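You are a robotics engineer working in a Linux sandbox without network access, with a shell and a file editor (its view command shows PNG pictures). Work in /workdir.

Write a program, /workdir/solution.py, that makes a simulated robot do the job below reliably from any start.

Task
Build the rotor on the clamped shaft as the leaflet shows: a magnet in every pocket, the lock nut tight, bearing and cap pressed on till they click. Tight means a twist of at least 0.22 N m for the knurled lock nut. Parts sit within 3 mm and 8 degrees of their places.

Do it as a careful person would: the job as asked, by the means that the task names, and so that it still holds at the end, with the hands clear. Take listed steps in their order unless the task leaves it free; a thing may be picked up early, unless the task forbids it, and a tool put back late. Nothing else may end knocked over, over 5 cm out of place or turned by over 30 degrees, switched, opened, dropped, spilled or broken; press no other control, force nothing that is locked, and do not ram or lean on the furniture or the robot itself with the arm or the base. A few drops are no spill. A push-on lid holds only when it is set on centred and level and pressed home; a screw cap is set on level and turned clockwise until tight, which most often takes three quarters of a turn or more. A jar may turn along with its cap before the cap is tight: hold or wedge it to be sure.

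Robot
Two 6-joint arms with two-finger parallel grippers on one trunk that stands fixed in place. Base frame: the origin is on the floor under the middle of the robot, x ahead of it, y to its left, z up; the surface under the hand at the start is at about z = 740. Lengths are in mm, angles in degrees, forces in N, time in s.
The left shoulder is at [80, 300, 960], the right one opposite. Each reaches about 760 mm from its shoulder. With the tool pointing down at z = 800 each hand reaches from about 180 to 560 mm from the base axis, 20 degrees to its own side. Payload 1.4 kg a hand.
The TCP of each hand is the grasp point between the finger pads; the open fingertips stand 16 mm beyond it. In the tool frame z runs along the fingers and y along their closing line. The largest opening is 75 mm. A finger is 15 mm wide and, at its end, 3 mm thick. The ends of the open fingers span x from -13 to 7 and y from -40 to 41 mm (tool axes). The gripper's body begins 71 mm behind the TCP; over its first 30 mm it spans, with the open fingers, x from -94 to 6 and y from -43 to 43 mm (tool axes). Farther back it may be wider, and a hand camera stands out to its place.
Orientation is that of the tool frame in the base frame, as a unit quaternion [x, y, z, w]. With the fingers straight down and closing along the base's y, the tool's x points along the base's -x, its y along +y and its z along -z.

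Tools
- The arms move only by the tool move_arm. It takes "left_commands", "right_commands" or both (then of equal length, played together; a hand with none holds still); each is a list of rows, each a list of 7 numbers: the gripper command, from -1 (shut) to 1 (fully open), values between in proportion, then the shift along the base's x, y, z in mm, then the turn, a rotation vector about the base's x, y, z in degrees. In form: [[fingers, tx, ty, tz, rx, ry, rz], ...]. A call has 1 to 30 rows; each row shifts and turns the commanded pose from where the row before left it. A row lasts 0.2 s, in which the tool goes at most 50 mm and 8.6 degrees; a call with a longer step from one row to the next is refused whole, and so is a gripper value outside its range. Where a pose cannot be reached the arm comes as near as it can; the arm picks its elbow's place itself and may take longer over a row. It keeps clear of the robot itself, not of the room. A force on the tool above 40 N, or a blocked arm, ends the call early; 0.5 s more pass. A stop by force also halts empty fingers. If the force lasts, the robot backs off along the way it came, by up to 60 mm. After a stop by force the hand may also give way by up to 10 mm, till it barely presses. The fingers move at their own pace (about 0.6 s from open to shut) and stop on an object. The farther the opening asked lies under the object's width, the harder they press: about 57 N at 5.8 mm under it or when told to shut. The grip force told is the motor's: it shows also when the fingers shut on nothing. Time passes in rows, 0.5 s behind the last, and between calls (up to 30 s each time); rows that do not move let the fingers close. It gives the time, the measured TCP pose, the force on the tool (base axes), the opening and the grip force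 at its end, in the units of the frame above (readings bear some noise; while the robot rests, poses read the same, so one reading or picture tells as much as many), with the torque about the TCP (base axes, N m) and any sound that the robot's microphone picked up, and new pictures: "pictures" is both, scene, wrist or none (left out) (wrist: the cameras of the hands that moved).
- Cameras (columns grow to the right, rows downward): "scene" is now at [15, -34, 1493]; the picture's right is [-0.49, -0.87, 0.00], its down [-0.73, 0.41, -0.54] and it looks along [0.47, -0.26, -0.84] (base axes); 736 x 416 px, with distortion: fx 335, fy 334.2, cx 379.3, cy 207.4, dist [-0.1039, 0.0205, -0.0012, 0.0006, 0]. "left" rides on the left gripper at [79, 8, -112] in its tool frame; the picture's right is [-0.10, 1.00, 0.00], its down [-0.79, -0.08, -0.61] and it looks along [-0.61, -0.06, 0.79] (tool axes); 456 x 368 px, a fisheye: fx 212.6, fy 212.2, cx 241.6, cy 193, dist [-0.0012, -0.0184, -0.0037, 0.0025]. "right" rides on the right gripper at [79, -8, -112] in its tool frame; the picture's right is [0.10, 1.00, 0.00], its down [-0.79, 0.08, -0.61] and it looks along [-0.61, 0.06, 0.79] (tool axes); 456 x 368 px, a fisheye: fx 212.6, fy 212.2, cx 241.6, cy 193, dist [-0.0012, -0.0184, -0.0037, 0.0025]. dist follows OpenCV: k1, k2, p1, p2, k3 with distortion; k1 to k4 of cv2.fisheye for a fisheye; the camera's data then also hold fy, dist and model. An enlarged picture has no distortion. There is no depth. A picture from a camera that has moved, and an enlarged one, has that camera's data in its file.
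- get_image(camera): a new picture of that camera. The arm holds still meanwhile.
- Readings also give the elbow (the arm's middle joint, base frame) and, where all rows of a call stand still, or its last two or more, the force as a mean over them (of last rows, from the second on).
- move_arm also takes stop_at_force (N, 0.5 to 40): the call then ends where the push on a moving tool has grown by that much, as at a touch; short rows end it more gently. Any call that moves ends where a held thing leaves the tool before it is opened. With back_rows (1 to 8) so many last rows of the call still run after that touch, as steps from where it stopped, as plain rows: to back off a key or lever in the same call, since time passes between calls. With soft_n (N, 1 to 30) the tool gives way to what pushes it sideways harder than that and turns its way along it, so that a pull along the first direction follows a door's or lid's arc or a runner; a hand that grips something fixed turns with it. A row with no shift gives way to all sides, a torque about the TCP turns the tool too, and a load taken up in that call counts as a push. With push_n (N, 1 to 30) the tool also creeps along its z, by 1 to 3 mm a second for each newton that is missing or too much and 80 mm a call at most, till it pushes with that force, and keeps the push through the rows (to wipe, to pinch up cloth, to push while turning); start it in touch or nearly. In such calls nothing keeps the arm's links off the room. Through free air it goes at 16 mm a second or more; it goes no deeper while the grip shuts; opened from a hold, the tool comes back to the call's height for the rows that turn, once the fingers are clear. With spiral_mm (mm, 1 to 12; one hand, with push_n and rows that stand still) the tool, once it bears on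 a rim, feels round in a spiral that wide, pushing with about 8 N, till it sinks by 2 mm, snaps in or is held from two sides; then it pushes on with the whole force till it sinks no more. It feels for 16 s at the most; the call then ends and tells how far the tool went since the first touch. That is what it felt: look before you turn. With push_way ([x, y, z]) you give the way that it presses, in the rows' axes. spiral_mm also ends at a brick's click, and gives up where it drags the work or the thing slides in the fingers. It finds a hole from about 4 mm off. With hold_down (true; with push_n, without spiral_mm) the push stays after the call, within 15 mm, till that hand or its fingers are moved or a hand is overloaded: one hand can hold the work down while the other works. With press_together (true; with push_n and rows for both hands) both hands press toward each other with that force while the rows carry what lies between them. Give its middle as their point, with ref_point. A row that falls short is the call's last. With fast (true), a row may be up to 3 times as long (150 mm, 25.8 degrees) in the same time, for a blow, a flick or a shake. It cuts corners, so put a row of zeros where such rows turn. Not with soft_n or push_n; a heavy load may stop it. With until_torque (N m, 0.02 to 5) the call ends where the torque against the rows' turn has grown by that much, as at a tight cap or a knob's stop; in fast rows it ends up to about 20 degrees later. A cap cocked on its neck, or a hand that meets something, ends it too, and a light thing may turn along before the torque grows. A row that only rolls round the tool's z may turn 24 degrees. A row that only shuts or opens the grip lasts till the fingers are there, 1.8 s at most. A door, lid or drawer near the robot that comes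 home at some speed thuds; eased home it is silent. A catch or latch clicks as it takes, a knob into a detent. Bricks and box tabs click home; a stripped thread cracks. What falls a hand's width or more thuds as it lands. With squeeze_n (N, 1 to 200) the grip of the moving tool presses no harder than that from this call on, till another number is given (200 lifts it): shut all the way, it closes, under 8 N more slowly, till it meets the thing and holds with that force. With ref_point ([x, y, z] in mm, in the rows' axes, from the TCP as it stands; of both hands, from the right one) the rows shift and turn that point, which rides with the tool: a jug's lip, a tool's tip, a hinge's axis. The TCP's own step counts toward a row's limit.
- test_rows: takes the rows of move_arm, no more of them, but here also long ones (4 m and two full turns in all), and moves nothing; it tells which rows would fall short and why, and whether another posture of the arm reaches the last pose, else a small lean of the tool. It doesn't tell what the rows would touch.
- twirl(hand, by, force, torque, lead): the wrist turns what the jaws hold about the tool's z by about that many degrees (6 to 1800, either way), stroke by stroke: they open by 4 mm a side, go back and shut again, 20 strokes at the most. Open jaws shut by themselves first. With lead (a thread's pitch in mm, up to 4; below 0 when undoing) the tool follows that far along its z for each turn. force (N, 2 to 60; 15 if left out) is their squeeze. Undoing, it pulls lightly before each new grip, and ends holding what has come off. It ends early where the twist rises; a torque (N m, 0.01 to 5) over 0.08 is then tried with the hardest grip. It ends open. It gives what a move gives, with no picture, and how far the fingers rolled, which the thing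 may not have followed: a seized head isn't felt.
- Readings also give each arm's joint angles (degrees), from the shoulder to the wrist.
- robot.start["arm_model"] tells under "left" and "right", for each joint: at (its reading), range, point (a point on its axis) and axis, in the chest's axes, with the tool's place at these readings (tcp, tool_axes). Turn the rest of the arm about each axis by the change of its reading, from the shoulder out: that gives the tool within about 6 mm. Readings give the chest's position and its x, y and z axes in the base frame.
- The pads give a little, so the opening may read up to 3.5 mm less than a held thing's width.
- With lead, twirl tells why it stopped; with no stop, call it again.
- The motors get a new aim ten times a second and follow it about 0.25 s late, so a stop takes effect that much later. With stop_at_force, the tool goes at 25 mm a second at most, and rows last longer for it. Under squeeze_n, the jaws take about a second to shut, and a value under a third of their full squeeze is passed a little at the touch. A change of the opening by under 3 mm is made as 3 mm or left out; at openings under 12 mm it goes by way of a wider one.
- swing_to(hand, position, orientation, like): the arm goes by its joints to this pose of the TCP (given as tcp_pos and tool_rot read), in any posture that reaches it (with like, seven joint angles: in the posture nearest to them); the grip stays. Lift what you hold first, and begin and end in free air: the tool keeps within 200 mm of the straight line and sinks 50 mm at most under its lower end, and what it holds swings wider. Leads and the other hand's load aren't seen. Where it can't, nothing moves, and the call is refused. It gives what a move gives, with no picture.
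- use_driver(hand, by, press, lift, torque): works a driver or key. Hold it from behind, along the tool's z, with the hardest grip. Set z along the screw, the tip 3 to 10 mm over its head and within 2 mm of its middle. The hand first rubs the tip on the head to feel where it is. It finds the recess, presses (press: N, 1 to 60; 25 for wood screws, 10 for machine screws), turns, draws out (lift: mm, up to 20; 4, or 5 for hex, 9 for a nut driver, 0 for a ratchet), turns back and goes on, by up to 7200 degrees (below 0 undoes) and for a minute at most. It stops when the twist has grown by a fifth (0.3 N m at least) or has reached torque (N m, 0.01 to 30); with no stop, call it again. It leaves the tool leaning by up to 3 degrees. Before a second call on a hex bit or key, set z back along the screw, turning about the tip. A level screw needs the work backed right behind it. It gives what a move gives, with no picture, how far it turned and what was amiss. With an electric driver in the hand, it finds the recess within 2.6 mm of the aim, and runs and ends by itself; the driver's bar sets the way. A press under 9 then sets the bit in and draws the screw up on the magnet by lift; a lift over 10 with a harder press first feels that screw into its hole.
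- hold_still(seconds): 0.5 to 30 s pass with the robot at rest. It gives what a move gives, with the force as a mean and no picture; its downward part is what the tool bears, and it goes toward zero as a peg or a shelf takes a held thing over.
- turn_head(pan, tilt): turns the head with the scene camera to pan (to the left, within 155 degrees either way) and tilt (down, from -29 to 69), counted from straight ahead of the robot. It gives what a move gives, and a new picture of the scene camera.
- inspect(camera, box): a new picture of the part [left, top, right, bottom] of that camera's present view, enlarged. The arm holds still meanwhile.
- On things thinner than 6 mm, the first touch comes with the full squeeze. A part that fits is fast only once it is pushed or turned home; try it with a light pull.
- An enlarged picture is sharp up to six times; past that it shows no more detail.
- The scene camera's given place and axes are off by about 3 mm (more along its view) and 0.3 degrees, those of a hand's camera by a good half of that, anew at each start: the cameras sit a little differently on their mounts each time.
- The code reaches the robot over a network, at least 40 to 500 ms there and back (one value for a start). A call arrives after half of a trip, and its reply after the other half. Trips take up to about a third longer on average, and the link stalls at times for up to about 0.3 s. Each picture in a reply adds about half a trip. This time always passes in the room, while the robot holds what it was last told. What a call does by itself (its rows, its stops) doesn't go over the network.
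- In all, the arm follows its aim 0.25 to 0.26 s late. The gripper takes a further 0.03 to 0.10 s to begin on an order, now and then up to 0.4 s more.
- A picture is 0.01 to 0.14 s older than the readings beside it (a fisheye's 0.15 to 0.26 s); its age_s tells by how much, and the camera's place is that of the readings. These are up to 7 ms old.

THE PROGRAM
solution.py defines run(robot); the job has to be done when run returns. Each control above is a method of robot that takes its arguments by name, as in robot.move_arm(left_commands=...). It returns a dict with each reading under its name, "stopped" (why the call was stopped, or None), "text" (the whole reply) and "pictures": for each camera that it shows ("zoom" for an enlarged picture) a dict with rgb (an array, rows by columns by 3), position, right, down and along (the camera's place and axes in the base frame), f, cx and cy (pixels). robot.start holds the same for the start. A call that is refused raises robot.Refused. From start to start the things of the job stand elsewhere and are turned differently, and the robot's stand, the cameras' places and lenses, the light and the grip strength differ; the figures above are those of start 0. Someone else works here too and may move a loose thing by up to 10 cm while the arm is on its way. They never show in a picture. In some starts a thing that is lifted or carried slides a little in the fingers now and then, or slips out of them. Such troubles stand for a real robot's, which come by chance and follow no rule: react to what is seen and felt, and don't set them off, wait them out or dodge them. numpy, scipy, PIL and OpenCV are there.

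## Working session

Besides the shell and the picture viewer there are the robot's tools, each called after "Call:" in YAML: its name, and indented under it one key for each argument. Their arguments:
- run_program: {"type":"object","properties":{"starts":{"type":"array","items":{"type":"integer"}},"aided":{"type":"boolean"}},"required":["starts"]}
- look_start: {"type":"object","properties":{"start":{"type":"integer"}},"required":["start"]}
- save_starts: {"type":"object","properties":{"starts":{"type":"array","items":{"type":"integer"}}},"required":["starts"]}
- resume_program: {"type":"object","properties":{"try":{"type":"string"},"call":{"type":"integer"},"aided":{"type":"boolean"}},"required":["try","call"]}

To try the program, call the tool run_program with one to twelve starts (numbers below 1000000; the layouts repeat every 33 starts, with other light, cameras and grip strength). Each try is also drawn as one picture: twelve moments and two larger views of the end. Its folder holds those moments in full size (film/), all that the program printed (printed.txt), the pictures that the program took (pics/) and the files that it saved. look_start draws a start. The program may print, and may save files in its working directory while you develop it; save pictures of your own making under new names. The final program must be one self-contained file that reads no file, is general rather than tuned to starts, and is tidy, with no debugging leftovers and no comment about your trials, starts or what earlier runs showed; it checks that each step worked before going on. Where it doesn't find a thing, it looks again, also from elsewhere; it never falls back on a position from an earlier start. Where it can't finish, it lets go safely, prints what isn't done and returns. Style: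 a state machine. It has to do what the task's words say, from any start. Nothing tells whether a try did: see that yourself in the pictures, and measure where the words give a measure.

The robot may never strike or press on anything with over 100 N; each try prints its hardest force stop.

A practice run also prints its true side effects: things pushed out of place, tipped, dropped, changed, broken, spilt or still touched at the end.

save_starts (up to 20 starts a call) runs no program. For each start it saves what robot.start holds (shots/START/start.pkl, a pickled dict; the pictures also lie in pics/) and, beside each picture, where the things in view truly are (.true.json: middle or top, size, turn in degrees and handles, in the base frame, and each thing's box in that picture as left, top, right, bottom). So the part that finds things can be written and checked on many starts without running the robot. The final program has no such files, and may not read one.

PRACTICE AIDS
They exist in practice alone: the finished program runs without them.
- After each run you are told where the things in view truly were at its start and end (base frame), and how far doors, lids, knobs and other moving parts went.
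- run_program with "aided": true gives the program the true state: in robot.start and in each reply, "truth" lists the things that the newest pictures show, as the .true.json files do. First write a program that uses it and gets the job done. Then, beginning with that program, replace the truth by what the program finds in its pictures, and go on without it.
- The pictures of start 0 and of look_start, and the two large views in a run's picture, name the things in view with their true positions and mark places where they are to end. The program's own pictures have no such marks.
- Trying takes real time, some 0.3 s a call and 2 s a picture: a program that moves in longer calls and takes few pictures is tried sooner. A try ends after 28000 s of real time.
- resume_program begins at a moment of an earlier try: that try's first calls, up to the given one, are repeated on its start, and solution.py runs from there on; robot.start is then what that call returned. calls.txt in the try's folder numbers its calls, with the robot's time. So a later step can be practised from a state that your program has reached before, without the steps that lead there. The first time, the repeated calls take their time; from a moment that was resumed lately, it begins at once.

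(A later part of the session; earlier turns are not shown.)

```bash
cd /workdir && ls src dev runs | head -80 && cat src/p1_geometry.py
```

```text
dev:
__pycache__
core.py
geo.py
h.py
kin.py
t_bundle.py
t_plate.py
vis.py

runs:
001_start0
003_start14
004_start14
005_start14
006_start14
006_start47
007_start14
008_start0
008_start1
008_start2
008_start3
008_start4
008_start5
008_start6
008_start7
008_start8
008_start9

src:
p1_geometry.py
p2_vision.py
p3_head.py
import cv2
import numpy as np
from scipy.optimize import least_squares
from scipy.spatial.transform import Rotation

# ------------------------------------------------------------------ geometry
# Lengths are in mm and angles in degrees. Poses are 4 x 4 matrices.

UP = np.array([0.0, 0.0, 1.0])


def unit(v):
    return np.asarray(v, float) / (np.linalg.norm(v) + 1e-12)


def wrap(angle):
    return (angle + 180.0) % 360.0 - 180.0


def heading(v):
    return float(np.degrees(np.arctan2(v[1], v[0])))


def shift(x=0.0, y=0.0, z=0.0):
    pose = np.eye(4)
    pose[:3, 3] = x, y, z
    return pose


def _about(i, j, angle):
    pose = np.eye(4)
    c, s = np.cos(np.radians(angle)), np.sin(np.radians(angle))
    pose[i, i], pose[i, j], pose[j, i], pose[j, j] = c, -s, s, c
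    return pose


def rot_x(angle):
    return _about(1, 2, angle)


def rot_y(angle):
    return _about(2, 0, angle)


def rot_z(angle):
    return _about(0, 1, angle)


def make_pose(rotation, position):
    pose = np.eye(4)
    pose[:3, :3], pose[:3, 3] = rotation, position
    return pose


def inv(pose):
    return make_pose(pose[:3, :3].T, -pose[:3, :3].T @ pose[:3, 3])


def pos(pose):
    return pose[:3, 3].copy()


def apply(pose, points):
    return np.asarray(points, float) @ pose[:3, :3].T + pose[:3, 3]


def yaw_of(pose):
    return heading(pose[:3, 0])


def tilt_of(pose):
    return float(np.degrees(np.arccos(np.clip(pose[2, 2], -1, 1))))


def upright(position, yaw=0.0):
    return shift(*position) @ rot_z(yaw)


def nudge(pose, step):
    """The pose shifted by step[:3] and turned about its origin by the rotation vector step[3:]."""
    turn = cv2.Rodrigues(np.radians(np.asarray(step[3:6], float)))[0]
    return make_pose(turn @ pose[:3, :3], pose[:3, 3] + step[:3])


def step_between(a, b):
    """The step that nudges pose a onto pose b."""
    turn = Rotation.from_matrix(b[:3, :3] @ a[:3, :3].T).as_rotvec(degrees=True)
    return np.r_[b[:3, 3] - a[:3, 3], turn]


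def raised(pose, height):
    return shift(z=height) @ pose


def tool_pose(position, facing, lean=0.0):
    """Fingers down and tipped by lean towards the heading facing; the hand camera trails behind."""
    return shift(*position) @ rot_z(facing) @ rot_y(180.0 - lean)


# ---------------------------------------------------------------- kinematics

UPPER_ARM, FOREARM, FOREARM_BEND, WRIST = 264.0, 252.25, -13.76, 74.0
FLANGE_TO_TCP = shift(44.0, 0.0, 166.2)
JOINT_LOW = np.array([-148.0, -88.0, 4.0, -86.0, 4.0, -116.0])
JOINT_HIGH = np.array([173.0, 118.0, 173.0, 85.5, 176.0, 116.0])


def shoulder(side):
    return np.array([60.0, 300.0 * side, 960.0])


def forward(side, q):
    """TCP pose for six joint angles; side is 1 for the left arm and -1 for the right."""
    return (shift(*shoulder(side)) @ rot_z(-side * q[0]) @ shift(20.0) @ rot_y(q[1]) @ shift(z=UPPER_ARM)
            @ rot_y(q[2] + FOREARM_BEND) @ shift(z=FOREARM) @ rot_y(q[3] - FOREARM_BEND) @ shift(z=WRIST)
            @ rot_x(side * (90.0 - q[4])) @ rot_z(-side * q[5]) @ FLANGE_TO_TCP)


def inverse(side, pose):
    """Joint angles for a TCP pose, or None where the arm is too short."""
    wrist = pos(pose @ inv(FLANGE_TO_TCP)) - shoulder(side)
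    pan = heading(wrist)
    local = rot_z(-pan) @ pose
    swing = -np.degrees(np.arcsin(np.clip(local[1, 2], -1, 1)))
    pitch = np.degrees(np.arctan2(local[0, 2], local[2, 2])) % 360.0
    roll = yaw_of(inv(rot_y(pitch) @ rot_x(swing)) @ local)
    out = np.hypot(wrist[0], wrist[1]) - 20.0 - WRIST * np.sin(np.radians(pitch))
    up = wrist[2] - WRIST * np.cos(np.radians(pitch))
    cosine = (out ** 2 + up ** 2 - UPPER_ARM ** 2 - FOREARM ** 2) / (2 * UPPER_ARM * FOREARM)
    if abs(cosine) > 1.0:
        return None
    bend = np.arccos(cosine)
    lift = np.degrees(np.arctan2(out, up) - np.arctan2(FOREARM * np.sin(bend), UPPER_ARM + FOREARM * cosine))
    elbow = np.degrees(bend) - FOREARM_BEND
    return np.array([-side * pan, lift, elbow, pitch - lift - elbow, 90.0 - side * swing, -side * roll])
```

```bash
cd /workdir && cat src/p2_vision.py src/p3_head.py solution.py build.sh mont.py
```

```text
# -------------------------------------------------------------------- vision
# A model is an array of edge points, one a row: position, tangent, outward
# direction, the colour channel that shows the edge, and the sign of that
# channel's change going outward (0 for either).

BRIGHT, GREEN, RED, YELLOW, ANY = range(5)


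def line(a, b, out, channel, sign, count=8, trim=0.1):
    a, b = np.array(a, float), np.array(b, float)
    points = a + np.linspace(trim, 1 - trim, count)[:, None] * (b - a)
    return np.c_[points, np.tile(np.r_[unit(b - a), out, channel, sign], (count, 1))]


def ring(radius, z, channel, sign, count=36, arc=(0.0, 360.0)):
    angle = np.radians(arc[0] + (np.arange(count) + 0.5) / count * (arc[1] - arc[0]))
    c, s, o = np.cos(angle), np.sin(angle), np.zeros(count)
    return np.c_[radius * c, radius * s, o + z, -s, c, o, c, s, o, o + channel, o + sign]


def rectangle(half_x, half_y, z, channel, sign, spacing=3.0):
    sides = []
    for k, (a, b) in enumerate([(half_x, half_y), (half_y, half_x)] * 2):
        edge = line([a, -b, z], [a, b, z], [1, 0, 0], channel, sign, max(2, round(2 * b / spacing)), min(0.3, 1 / b))
        sides.append(placed(rot_z(90 * k), edge))
    return np.vstack(sides)


def flanks(radius, low, high, eye, channel=ANY, sign=0, count=8):
    """The two lines that bound an upright cylinder as seen from eye."""
    half = np.degrees(np.arccos(min(radius / (np.hypot(eye[0], eye[1]) + 1e-9), 1.0)))
    edge = line([radius, 0, low], [radius, 0, high], [1, 0, 0], channel, sign, count, 0.0)
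    return np.vstack([placed(rot_z(heading(eye) + way * half), edge) for way in (1, -1)])


def placed(pose, edges):
    turn = pose[:3, :3].T
    return np.c_[edges[:, :3] @ turn + pose[:3, 3], edges[:, 3:6] @ turn, edges[:, 6:9] @ turn, edges[:, 9:]]


def camera_pose(picture):
    u, _, v = np.linalg.svd(np.array([picture["right"], picture["down"], picture["along"]], float).T)
    return make_pose(u @ v, picture["position"])


def lens_pixels(picture, points):
    """Where points, given in the camera's frame, show in a picture of any of the lens models."""
    points = np.atleast_2d(points)
    x, y = points[:, 0] / np.maximum(points[:, 2], 1e-3), points[:, 1] / np.maximum(points[:, 2], 1e-3)
    r = np.hypot(x, y) + 1e-12
    if picture.get("model") == "fisheye":
        angle = np.arctan(r)
        scale = angle * (1 + sum(k * angle ** (2 * i + 2) for i, k in enumerate(picture["dist"]))) / r
    elif "dist" in picture:
        scale = 1 + picture["dist"][0] * r ** 2 + picture["dist"][1] * r ** 4
    else:
        scale = 1.0
    return np.c_[picture["f"] * x * scale + picture["cx"], picture["f"] * y * scale + picture["cy"]]


class Shot:
    """An undistorted picture, with the pose of its camera."""

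    def __init__(self, picture, pose):
        self.rgb, self.f, self.cx, self.cy = picture["rgb"], picture["f"], picture["cx"], picture["cy"]
        self.pose = pose
        self.height, self.width = self.rgb.shape[:2]
        smooth = cv2.GaussianBlur(self.rgb.astype(np.float32), (0, 0), 0.7)
        r, g, b = np.log(smooth + 12).transpose(2, 0, 1)
        self.channels = np.stack([np.log(smooth.mean(2) + 25), 2.5 * (g - 0.7 * r - 0.3 * b),
                                  1.5 * (r - g), 0.6 * (r + g) - 1.2 * b], -1)
        self._slopes = {}

    def eye(self, frame):
        """The camera's place in the given frame."""
        return apply(inv(frame), pos(self.pose))

    def pixels(self, points):
        local = (np.atleast_2d(points) - self.pose[:3, 3]) @ self.pose[:3, :3]
        return self.f * local[:, :2] / local[:, 2:] + [self.cx, self.cy]

    def ray(self, pixel):
        return unit(self.pose[:3, :3] @ [(pixel[0] - self.cx) / self.f, (pixel[1] - self.cy) / self.f, 1.0])

    def on_level(self, pixel, z):
        ray = self.ray(pixel)
        return pos(self.pose) + ray * (z - self.pose[2, 3]) / ray[2]

    def scale(self, point):
        """Pixels a millimetre at that point."""
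        return self.f / apply(inv(self.pose), point)[2]

    def inside(self, pixels, margin=2):
        return ((pixels > margin) & (pixels < [self.width - 1 - margin, self.height - 1 - margin])).all(1)

    def sample(self, points):
        at = self.pixels(points).astype(np.float32)[None]
        return cv2.remap(self.channels, at[..., 0], at[..., 1], cv2.INTER_LINEAR, borderMode=cv2.BORDER_REPLICATE)[0]

    def project(self, edges):
        """Pixels and outward normals of edge points."""
        at = self.pixels(edges[:, :3])
        along = self.pixels(edges[:, :3] + 0.05 * edges[:, 3:6]) - at
        out = self.pixels(edges[:, :3] + 0.05 * edges[:, 6:9]) - at
        normal = np.c_[along[:, 1], -along[:, 0]] / (np.linalg.norm(along, axis=1)[:, None] + 1e-12)
        return at, normal * np.where((normal * out).sum(1) < 0, -1, 1)[:, None]

    def slopes(self, blur):
        if blur not in self._slopes:
            soft = cv2.GaussianBlur(self.channels, (0, 0), blur)
            dx, dy = cv2.Sobel(soft, -1, 1, 0) * blur / 8, cv2.Sobel(soft, -1, 0, 1) * blur / 8
            size = np.hypot(dx, dy) + 0.05
            self._slopes[blur] = (dx / size).transpose(2, 0, 1).copy(), (dy / size).transpose(2, 0, 1).copy()
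        return self._slopes[blur]

    def votes(self, edges, reach, blur):
        """How well the edges match at each shift within reach (pixels): scores, x shifts, y shifts."""
        dx, dy = self.slopes(blur)
        stride = max(1, int(blur / 1.2))
        offsets = [np.arange(-int(r / stride), int(r / stride) + 1) * stride for r in np.broadcast_to(reach, 2)]
        score = np.zeros((len(offsets[1]), len(offsets[0])), np.float32)
        at, normals = self.project(edges)
        for (x, y), (nx, ny), (channel, sign) in zip(np.round(at).astype(int), normals.tolist(),
                                                     edges[:, 9:].astype(int).tolist()):
            i0, i1 = np.searchsorted(offsets[0], [-x, self.width - x])
            j0, j1 = np.searchsorted(offsets[1], [-y, self.height - y])
            if i1 > i0 and j1 > j0:
                part = (BRIGHT if channel == ANY else channel,
                        slice(y + offsets[1][j0], y + offsets[1][j1 - 1] + 1, stride),
                        slice(x + offsets[0][i0], x + offsets[0][i1 - 1] + 1, stride))
                match = dx[part] * nx + dy[part] * ny
                score[j0:j1, i0:i1] += match * sign if sign else np.abs(match) - 0.2
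        return score / len(edges), offsets[0], offsets[1]

    def probe(self, edges, reach, floor=0.02):
        """The picture's edge nearest to each model point along its normal: pixels, normals, weights."""
        at, normal = self.project(edges)
        offsets = np.arange(-reach - 1, reach + 1.01, 0.5)
        across = np.c_[-normal[:, 1], normal[:, 0]]
        profile = 0
        for aside in (-1.2, 0.0, 1.2):
            xy = (at[:, None] + offsets[None, :, None] * normal[:, None] + aside * across[:, None]).astype(np.float32)
            profile = profile + cv2.remap(self.channels, xy[..., 0], xy[..., 1], cv2.INTER_LINEAR,
                                          borderMode=cv2.BORDER_REPLICATE) / 3
        slopes, offsets = (profile[:, 4:] - profile[:, :-4]) / 2, offsets[2:-2]
        rows, channel, sign = np.arange(len(at)), edges[:, 9].astype(int), edges[:, 10:]
        slope = slopes[rows, :, np.minimum(channel, YELLOW)]
        slope = np.where(sign == 0, np.abs(slope), slope * sign)
        slope = np.where((channel == ANY)[:, None], np.linalg.norm(slopes[..., :2], axis=2), slope)
        middle = slope[:, 1:-1]
        peaks = (middle >= slope[:, :-2]) & (middle > slope[:, 2:]) & (middle > floor)
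        merit = peaks * middle * np.exp(-0.5 * (offsets[1:-1] / (0.7 * reach)) ** 2)
        best = merit.argmax(1) + 1
        a, b, c = slope[rows, best - 1], slope[rows, best], slope[rows, best + 1]
        offset = offsets[best] + 0.5 * np.clip(0.5 * (a - c) / np.minimum(a - 2 * b + c, -1e-9), -1, 1)
        weight = peaks.any(1) * self.inside(at) * np.minimum(b / (3 * floor), 1)
        return at + offset[:, None] * normal, normal, weight


class Match:
    """A fitted pose, the share of the model's points that lie on edges, and the spread of the six unknowns."""

    def __init__(self, pose, share, spread, hits=None):
        self.pose, self.share, self.spread, self.hits = pose, share, spread, hits


def fit(shot, edges, pose, sigma, reaches=(6, 4, 3, 2, 2), prior=None):
    """Fits a model's pose to a shot. sigma is how far the pose may be from prior, along and about its own axes."""
    prior = pose if prior is None else prior
    stiffness = np.diag(1 / np.asarray(sigma, float) ** 2)
    state = step_between(np.eye(4), inv(prior) @ pose)

    def pose_at(x):
        return prior @ nudge(np.eye(4), x)

    for reach in reaches:
        found, normal, trust = shot.probe(placed(pose_at(state), edges), reach)

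        def misses(x):
            return ((shot.pixels(apply(pose_at(x), edges[:, :3])) - found) * normal).sum(1)

        miss = misses(state)
        jacobian = np.stack([(misses(state + 1e-3 * e) - miss) / 1e-3 for e in np.eye(6)], 1)
        change = np.zeros(6)
        for _ in range(6):
            weight = trust / (1 + ((miss + jacobian @ change) / max(0.7, 0.3 * reach)) ** 2) ** 2
            normal_matrix = (jacobian * weight[:, None]).T @ jacobian + stiffness
            change = -np.linalg.solve(normal_matrix, jacobian.T @ (weight * miss) + stiffness @ state)
        state = state + change
        hits = (trust > 0) & (np.abs(miss + jacobian @ change) < 1.3)
    return Match(pose_at(state), hits.mean(), np.sqrt(np.diag(np.linalg.inv(normal_matrix))), hits)


def search(shot, edges, poses, reach, blur=2.0, count=1, apart=20):
    """Slides the model over the shot, for each of the poses. Gives the best places as (score, pose)."""
    results = [shot.votes(placed(pose, edges), reach, blur) for pose in poses]
    scores = np.array([result[0] for result in results])
    which, score, (_, xs, ys) = scores.argmax(0), scores.max(0), results[0]
    found = []
    for _ in range(count):
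        j, i = np.unravel_index(score.argmax(), score.shape)
        pose = poses[which[j, i]]
        middle = apply(pose, edges[:, :3].mean(0))
        moved = shot.on_level(shot.pixels(middle)[0] + [xs[i], ys[j]], middle[2])
        found.append((float(score[j, i]), shift(*(moved - middle)) @ pose))
        score[np.hypot(xs[None] - xs[i], ys[:, None] - ys[j]) < apart] = -1.0
    return found


# --------------------------------------------------------------- head camera

TABLE = 740.0


class Head:
    """The scene camera. Its enlarged pictures are redrawn as if it looked straight down."""

    def __init__(self, robot):
        self.robot = robot
        self.picture = None

    def aim(self, pan=0.0, tilt=60.0):
        self.picture = self.robot.turn_head(pan=pan, tilt=tilt)["pictures"]["scene"]

    def zoom(self, points):
        """An enlarged shot that takes in the given points."""
        height, width = self.picture["rgb"].shape[:2]
        at = lens_pixels(self.picture, apply(inv(camera_pose(self.picture)), points))
        low = np.clip(at.min(0), 0, [width - 12, height - 12])
        high = np.clip(at.max(0), low + 12, [width, height])
        picture = self.robot.inspect(camera="scene", box=[*map(float, low), *map(float, high)])["pictures"]["zoom"]
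        return Shot(picture, camera_pose(picture))

    def close_up(self, point, radius):
        corners = [[x, y, z] for x in (-radius, radius) for y in (-radius, radius) for z in (-5, 5)]
        return self.zoom(np.asarray(point) + corners)

    def overview(self, xs=(130, 830), ys=(-780, 620), tiles=(3, 3)):
        """The bench from above, one pixel a millimetre."""
        eye = pos(camera_pose(self.picture))
        pose = make_pose([[0, -1, 0], [-1, 0, 0], [0, 0, -1]], eye)
        y, x = np.meshgrid(np.arange(ys[1], ys[0], -1.0), np.arange(xs[1], xs[0], -1.0))
        ground = np.stack([x, y, np.full_like(x, TABLE + 10)], -1)
        rgb = np.zeros((*x.shape, 3), np.uint8)
        for rows in np.array_split(np.arange(x.shape[0]), tiles[0]):
            for columns in np.array_split(np.arange(x.shape[1]), tiles[1]):
                tile = np.s_[rows[0]:rows[-1] + 1, columns[0]:columns[-1] + 1]
                points = ground[tile].reshape(-1, 3)
                shot = self.zoom(points[::97])
                at = shot.pixels(points).reshape(len(rows), len(columns), 2).astype(np.float32)
                rgb[tile] = cv2.remap(shot.rgb, at[..., 0], at[..., 1], cv2.INTER_LINEAR,
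                                      borderMode=cv2.BORDER_REPLICATE)
        return Shot({"rgb": rgb, "f": eye[2] - TABLE - 10, "cx": ys[1] - eye[1], "cy": xs[1] - eye[0]}, pose)


import sys,pickle; sys.path.insert(0,'/workdir/dev')
from core import *
def run(robot):
    for h,sg in (('left',1),('right',-1)):
        T=tool_pose([130,560*sg,960],75*sg); q=inverse(sg,T)
        robot.swing_to(hand=h,position=list(pos(T)),orientation=list(Rotation.from_matrix(T[:3,:3]).as_quat()),like=[q[0],q[1],0,*q[2:]])
    H=Head(robot); H.aim(); s=H.overview()
    pickle.dump((dict(rgb=s.rgb,f=s.f,cx=s.cx,cy=s.cy),s.pose),open('ov.pkl','wb')); cv2.imwrite('ov.png',s.rgb[...,::-1])
#!/bin/sh
cd /workdir; cat src/p*.py > dev/core.py
import sys
from PIL import Image, ImageDraw
def mont(files, out, cols=2, scale=1.0, label=True):
    ims=[Image.open(f).convert('RGB') for f in files]
    ims=[i.resize((int(i.width*scale),int(i.height*scale)),Image.LANCZOS) for i in ims]
    w=max(i.width for i in ims); h=max(i.height for i in ims)
    rows=(len(ims)+cols-1)//cols
    M=Image.new('RGB',(w*cols,h*rows))
    d=ImageDraw.Draw(M)
    for k,i in enumerate(ims):
        M.paste(i,((k%cols)*w,(k//cols)*h))
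        if label: d.text(((k%cols)*w+3,(k//cols)*h+3),'/'.join(files[k].split('/')[-3:]),fill=(255,255,0))
    M.save(out)
if __name__=='__main__':
    mont(sys.argv[4:],sys.argv[1],int(sys.argv[2]),float(sys.argv[3]))
```

```bash
cd /workdir && python mont.py /tmp/m.png 2 0.62 runs/008_start{0,1,2,3,4,5}/ov.png && cat dev/h.py | head -80
```

```text
import numpy as np, pickle
from scipy.spatial.transform import Rotation as Rot
from PIL import Image
from kin import *
np.set_printoptions(precision=2,suppress=True,linewidth=200)
DOWN=np.diag([-1.,1,-1])
def toolR(yaw,lean=0): return rz(yaw)@ry(-lean)@DOWN
def rv(R): return Rot.from_matrix(R).as_rotvec(degrees=True)
LO=np.array([-148,-88,2,-86,4,-116]); HI=np.array([173,118,175,85,176,116])
def ok(h,p,R):
    q=ik(h,np.array(p,float),R); return q is not None and (q>=LO).all() and (q<=HI).all()
class H:
    def __init__(s,robot):
        s.robot=robot; s.r=robot.start; s.log=[]; s.quiet=False
        s.cmd={h:s.pose(h) for h in('left','right')}
        s.g={h:float(np.clip(s.r[h+'_grip_width']/37.5-1,-1,1)) for h in('left','right')}
    def rec(s,tag,r,show=None):
        if 't' in r: s.r=r
        s.log.append((tag,dict(s.cmd),r,s.r))
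        if show and not s.quiet: s.show(show,tag)
        return r
    def save(s): pickle.dump(s.log,open('log.pkl','wb'))
    def pose(s,h): return np.array(s.r[h+'_tcp_pos'],float),Rot.from_quat(s.r[h+'_tool_rot']).as_matrix()
    def q(s,h): return six(s.r[h+'_joint angles'])
    def show(s,h,tag=''):
        p,R=s.pose(h); cp,cR=s.cmd[h]; r=s.r; qc=ik(h,cp,cR)
        extra={k:v for k,v in r.items() if not k.startswith(('left_','right_','chest','head','text','pictures','truth','stopped')) and k!='t' and 'joints allow' not in k}
        print(tag,'t',r['t'],'p',p,'dp',p-cp,'dq',None if qc is None else (s.q(h)-qc).round(1),'F',r[h+'_contact_force'],'w',r[h+'_grip_width'],r['stopped'] or '',extra or '')
    def goto(s,h,p,R=None,g=None,step=40,rstep=7,tag='goto',hold=0,**kw):
        cp,cR=s.cmd[h]; R=cR if R is None else R; p=np.array(p,float)
        if not ok(h,p,R): print('UNREACHABLE',tag,p,ik(h,p,R)); return None
        if g is not None: s.g[h]=g
        d=p-cp; v=rv(R@cR.T)
        n=int(max(1,np.ceil(np.linalg.norm(d)/step),np.ceil(np.linalg.norm(v)/rstep)))
        rows=[[s.g[h],*map(float,d/n),*map(float,v/n)]]*n+[[s.g[h],0,0,0,0,0,0]]*hold
        s.cmd[h]=(p,R)
        while rows:
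            r=s.robot.move_arm(**{h+'_commands':rows[:30]},**kw); rows=rows[30:]
        return s.rec(tag,r,h)
    def swing(s,h,p,R,tag='swing'):
        p=np.array(p,float); q=ik(h,p,R)
        r=s.robot.swing_to(hand=h,position=list(p),orientation=list(Rot.from_matrix(R).as_quat()),like=[q[0],q[1],0,*q[2:]])
        s.cmd[h]=(p,R); return s.rec(tag,r,h)
    def gq(s,h,q,**kw): return s.goto(h,*fk(h,q),**kw)
    def rel(s,h,d,**kw): return s.goto(h,s.cmd[h][0]+np.array(d,float),**kw)
    def zoom(s,cam,box,tag='zoom'): return s.rec(tag,s.robot.inspect(camera=cam,box=[float(b) for b in box]))['pictures']['zoom']
    def img(s,cam,tag='img'): return s.rec(tag,s.robot.get_image(camera=cam))['pictures'][cam]
```

View /tmp/m.png

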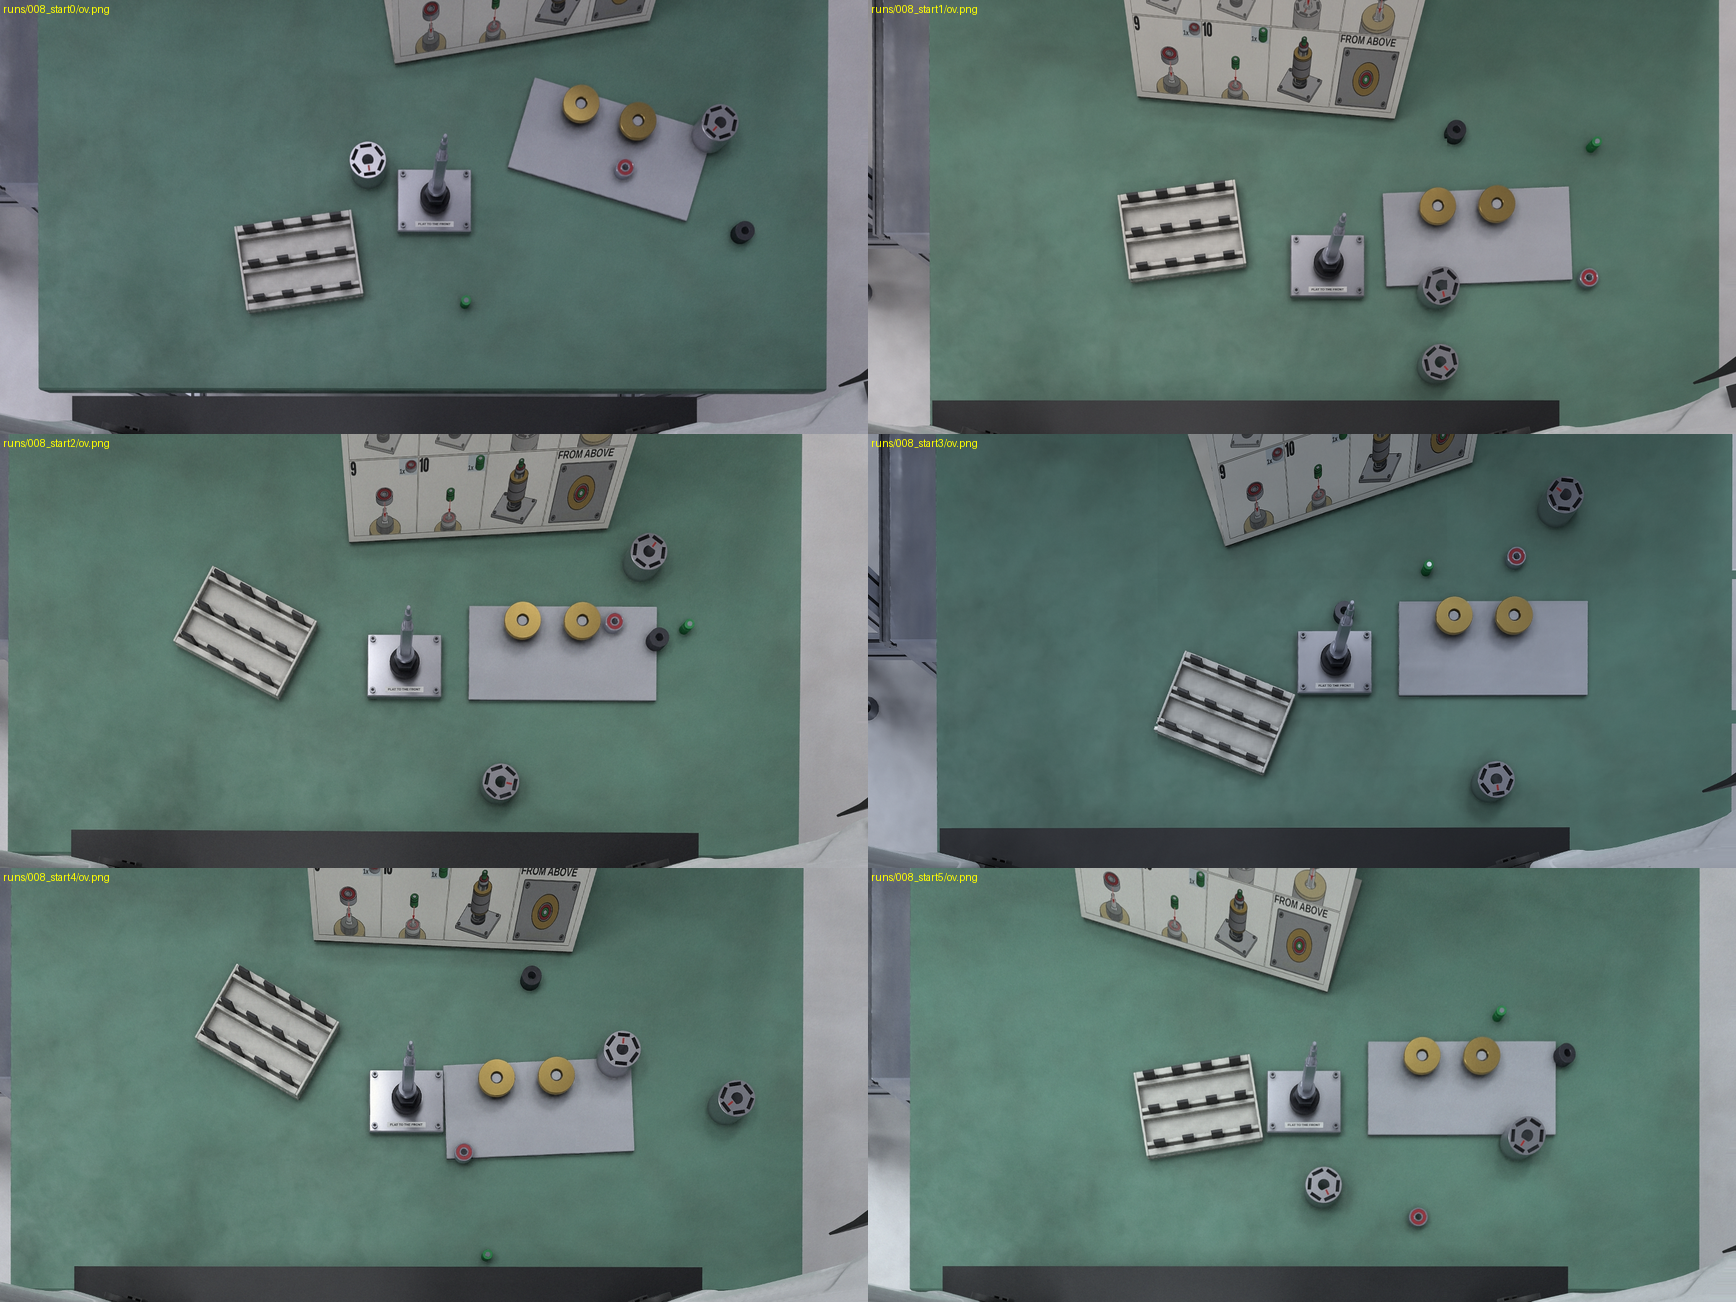

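```bash
cd /workdir && python mont.py /tmp/m.png 2 0.5 runs/008_start{6,7,8,9}/ov.png
```

```text
(no output)
```

View /tmp/m.png

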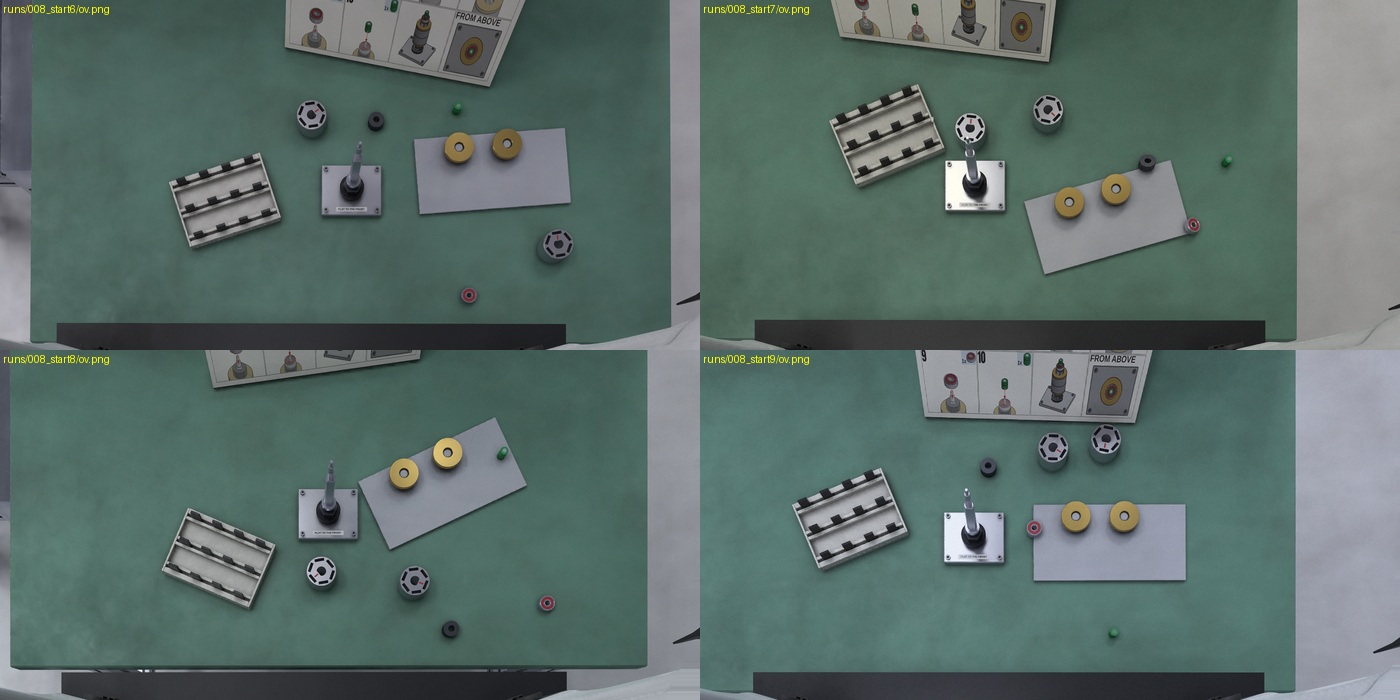

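Call:
run_program:
  starts: [10,14]

```text
start 10: the program ran to its end; ended at 9 s after 12 calls; force stops 0; side effects: none; picture: runs/009_start10/film.png
truly, at the start (base frame, mm): balance disc middle [653.0, 262.0, 759.0], turned -44.0 degrees; rotor core middle [580.0, 215.0, 758.0], turned -132.0 degrees; magnet block middle [200.0, 355.0, 759.0], turned -66.0 degrees; magnet block middle [219.0, 313.0, 759.0], turned -66.0 degrees; magnet block middle [213.0, 462.0, 759.0], turned -66.0 degrees; magnet block middle [231.0, 420.0, 759.0], turned -66.0 degrees; balance disc middle [721.0, 196.0, 759.0], turned -44.0 degrees; rotor core middle [454.0, 120.0, 753.0], turned 85.0 degrees; magnet block middle [250.0, 378.0, 759.0], turned -66.0 degrees; magnet block middle [269.0, 336.0, 759.0], turned -66.0 degrees; magnet block middle [263.0, 484.0, 759.0], turned -66.0 degrees; magnet block middle [282.0, 442.0, 759.0], turned -66.0 degrees; magnet block middle [300.0, 400.0, 759.0], turned -66.0 degrees; magnet block middle [319.0, 358.0, 759.0], turned -66.0 degrees; knurled lock nut middle [541.0, 395.0, 746.0], turned -25.0 degrees; red-sealed bearing middle [350.0, 244.0, 744.0], turned -97.0 degrees
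truly, at the end (base frame, mm): balance disc middle [653.0, 262.0, 759.0], turned -44.0 degrees; rotor core middle [580.0, 215.0, 758.0], turned -132.0 degrees; magnet block middle [200.0, 355.0, 759.0], turned -66.0 degrees; magnet block middle [219.0, 313.0, 759.0], turned -66.0 degrees; magnet block middle [213.0, 462.0, 759.0], turned -66.0 degrees; magnet block middle [231.0, 420.0, 759.0], turned -66.0 degrees; balance disc middle [721.0, 196.0, 759.0], turned -44.0 degrees; rotor core middle [454.0, 120.0, 753.0], turned 85.0 degrees; magnet block middle [250.0, 378.0, 759.0], turned -66.0 degrees; magnet block middle [269.0, 336.0, 759.0], turned -66.0 degrees; magnet block middle [263.0, 484.0, 759.0], turned -66.0 degrees; magnet block middle [282.0, 442.0, 759.0], turned -66.0 degrees; magnet block middle [300.0, 400.0, 759.0], turned -66.0 degrees; magnet block middle [319.0, 358.0, 759.0], turned -66.0 degrees; knurled lock nut middle [541.0, 395.0, 746.0], turned -25.0 degrees; red-sealed bearing middle [350.0, 244.0, 744.0], turned -97.0 degrees

start 14: the program ran to its end; ended at 8 s after 12 calls; force stops 0; side effects: none; picture: runs/009_start14/film.png
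truly, at the start (base frame, mm): balance disc middle [474.0, -272.0, 759.0], turned -103.0 degrees; rotor core middle [535.0, -18.0, 753.0], turned 0.0 degrees; magnet block middle [333.0, 241.0, 759.0], turned -70.0 degrees; magnet block middle [349.0, 198.0, 759.0], turned -70.0 degrees; magnet block middle [365.0, 155.0, 759.0], turned -70.0 degrees; magnet block middle [380.0, 112.0, 759.0], turned -70.0 degrees; magnet block middle [385.0, 260.0, 759.0], turned -70.0 degrees; magnet block middle [401.0, 217.0, 759.0], turned -70.0 degrees; balance disc middle [452.0, -364.0, 759.0], turned -103.0 degrees; rotor core middle [313.0, -73.0, 753.0], turned -149.0 degrees; magnet block middle [416.0, 174.0, 759.0], turned -70.0 degrees; magnet block middle [432.0, 130.0, 759.0], turned -70.0 degrees; magnet block middle [437.0, 279.0, 759.0], turned -70.0 degrees; magnet block middle [452.0, 236.0, 759.0], turned -70.0 degrees; magnet block middle [468.0, 193.0, 759.0], turned -70.0 degrees; magnet block middle [484.0, 149.0, 759.0], turned -70.0 degrees
truly, at the end (base frame, mm): balance disc middle [474.0, -272.0, 759.0], turned -103.0 degrees; rotor core middle [535.0, -18.0, 753.0], turned 0.0 degrees; magnet block middle [333.0, 241.0, 759.0], turned -70.0 degrees; magnet block middle [349.0, 198.0, 759.0], turned -70.0 degrees; magnet block middle [365.0, 155.0, 759.0], turned -70.0 degrees; magnet block middle [380.0, 112.0, 759.0], turned -70.0 degrees; magnet block middle [385.0, 260.0, 759.0], turned -70.0 degrees; magnet block middle [401.0, 217.0, 759.0], turned -70.0 degrees; balance disc middle [452.0, -364.0, 759.0], turned -103.0 degrees; rotor core middle [313.0, -73.0, 753.0], turned -149.0 degrees; magnet block middle [416.0, 174.0, 759.0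], turned -70.0 degrees; magnet block middle [432.0, 130.0, 759.0], turned -70.0 degrees; magnet block middle [437.0, 279.0, 759.0], turned -70.0 degrees; magnet block middle [452.0, 236.0, 759.0], turned -70.0 degrees; magnet block middle [468.0, 193.0, 759.0], turned -70.0 degrees; magnet block middle [484.0, 149.0, 759.0], turned -70.0 degrees
```

```bash
cd /workdir && python mont.py /tmp/m.png 2 0.55 runs/009_start{10,14}/ov.png
```

```text
(no output)
```

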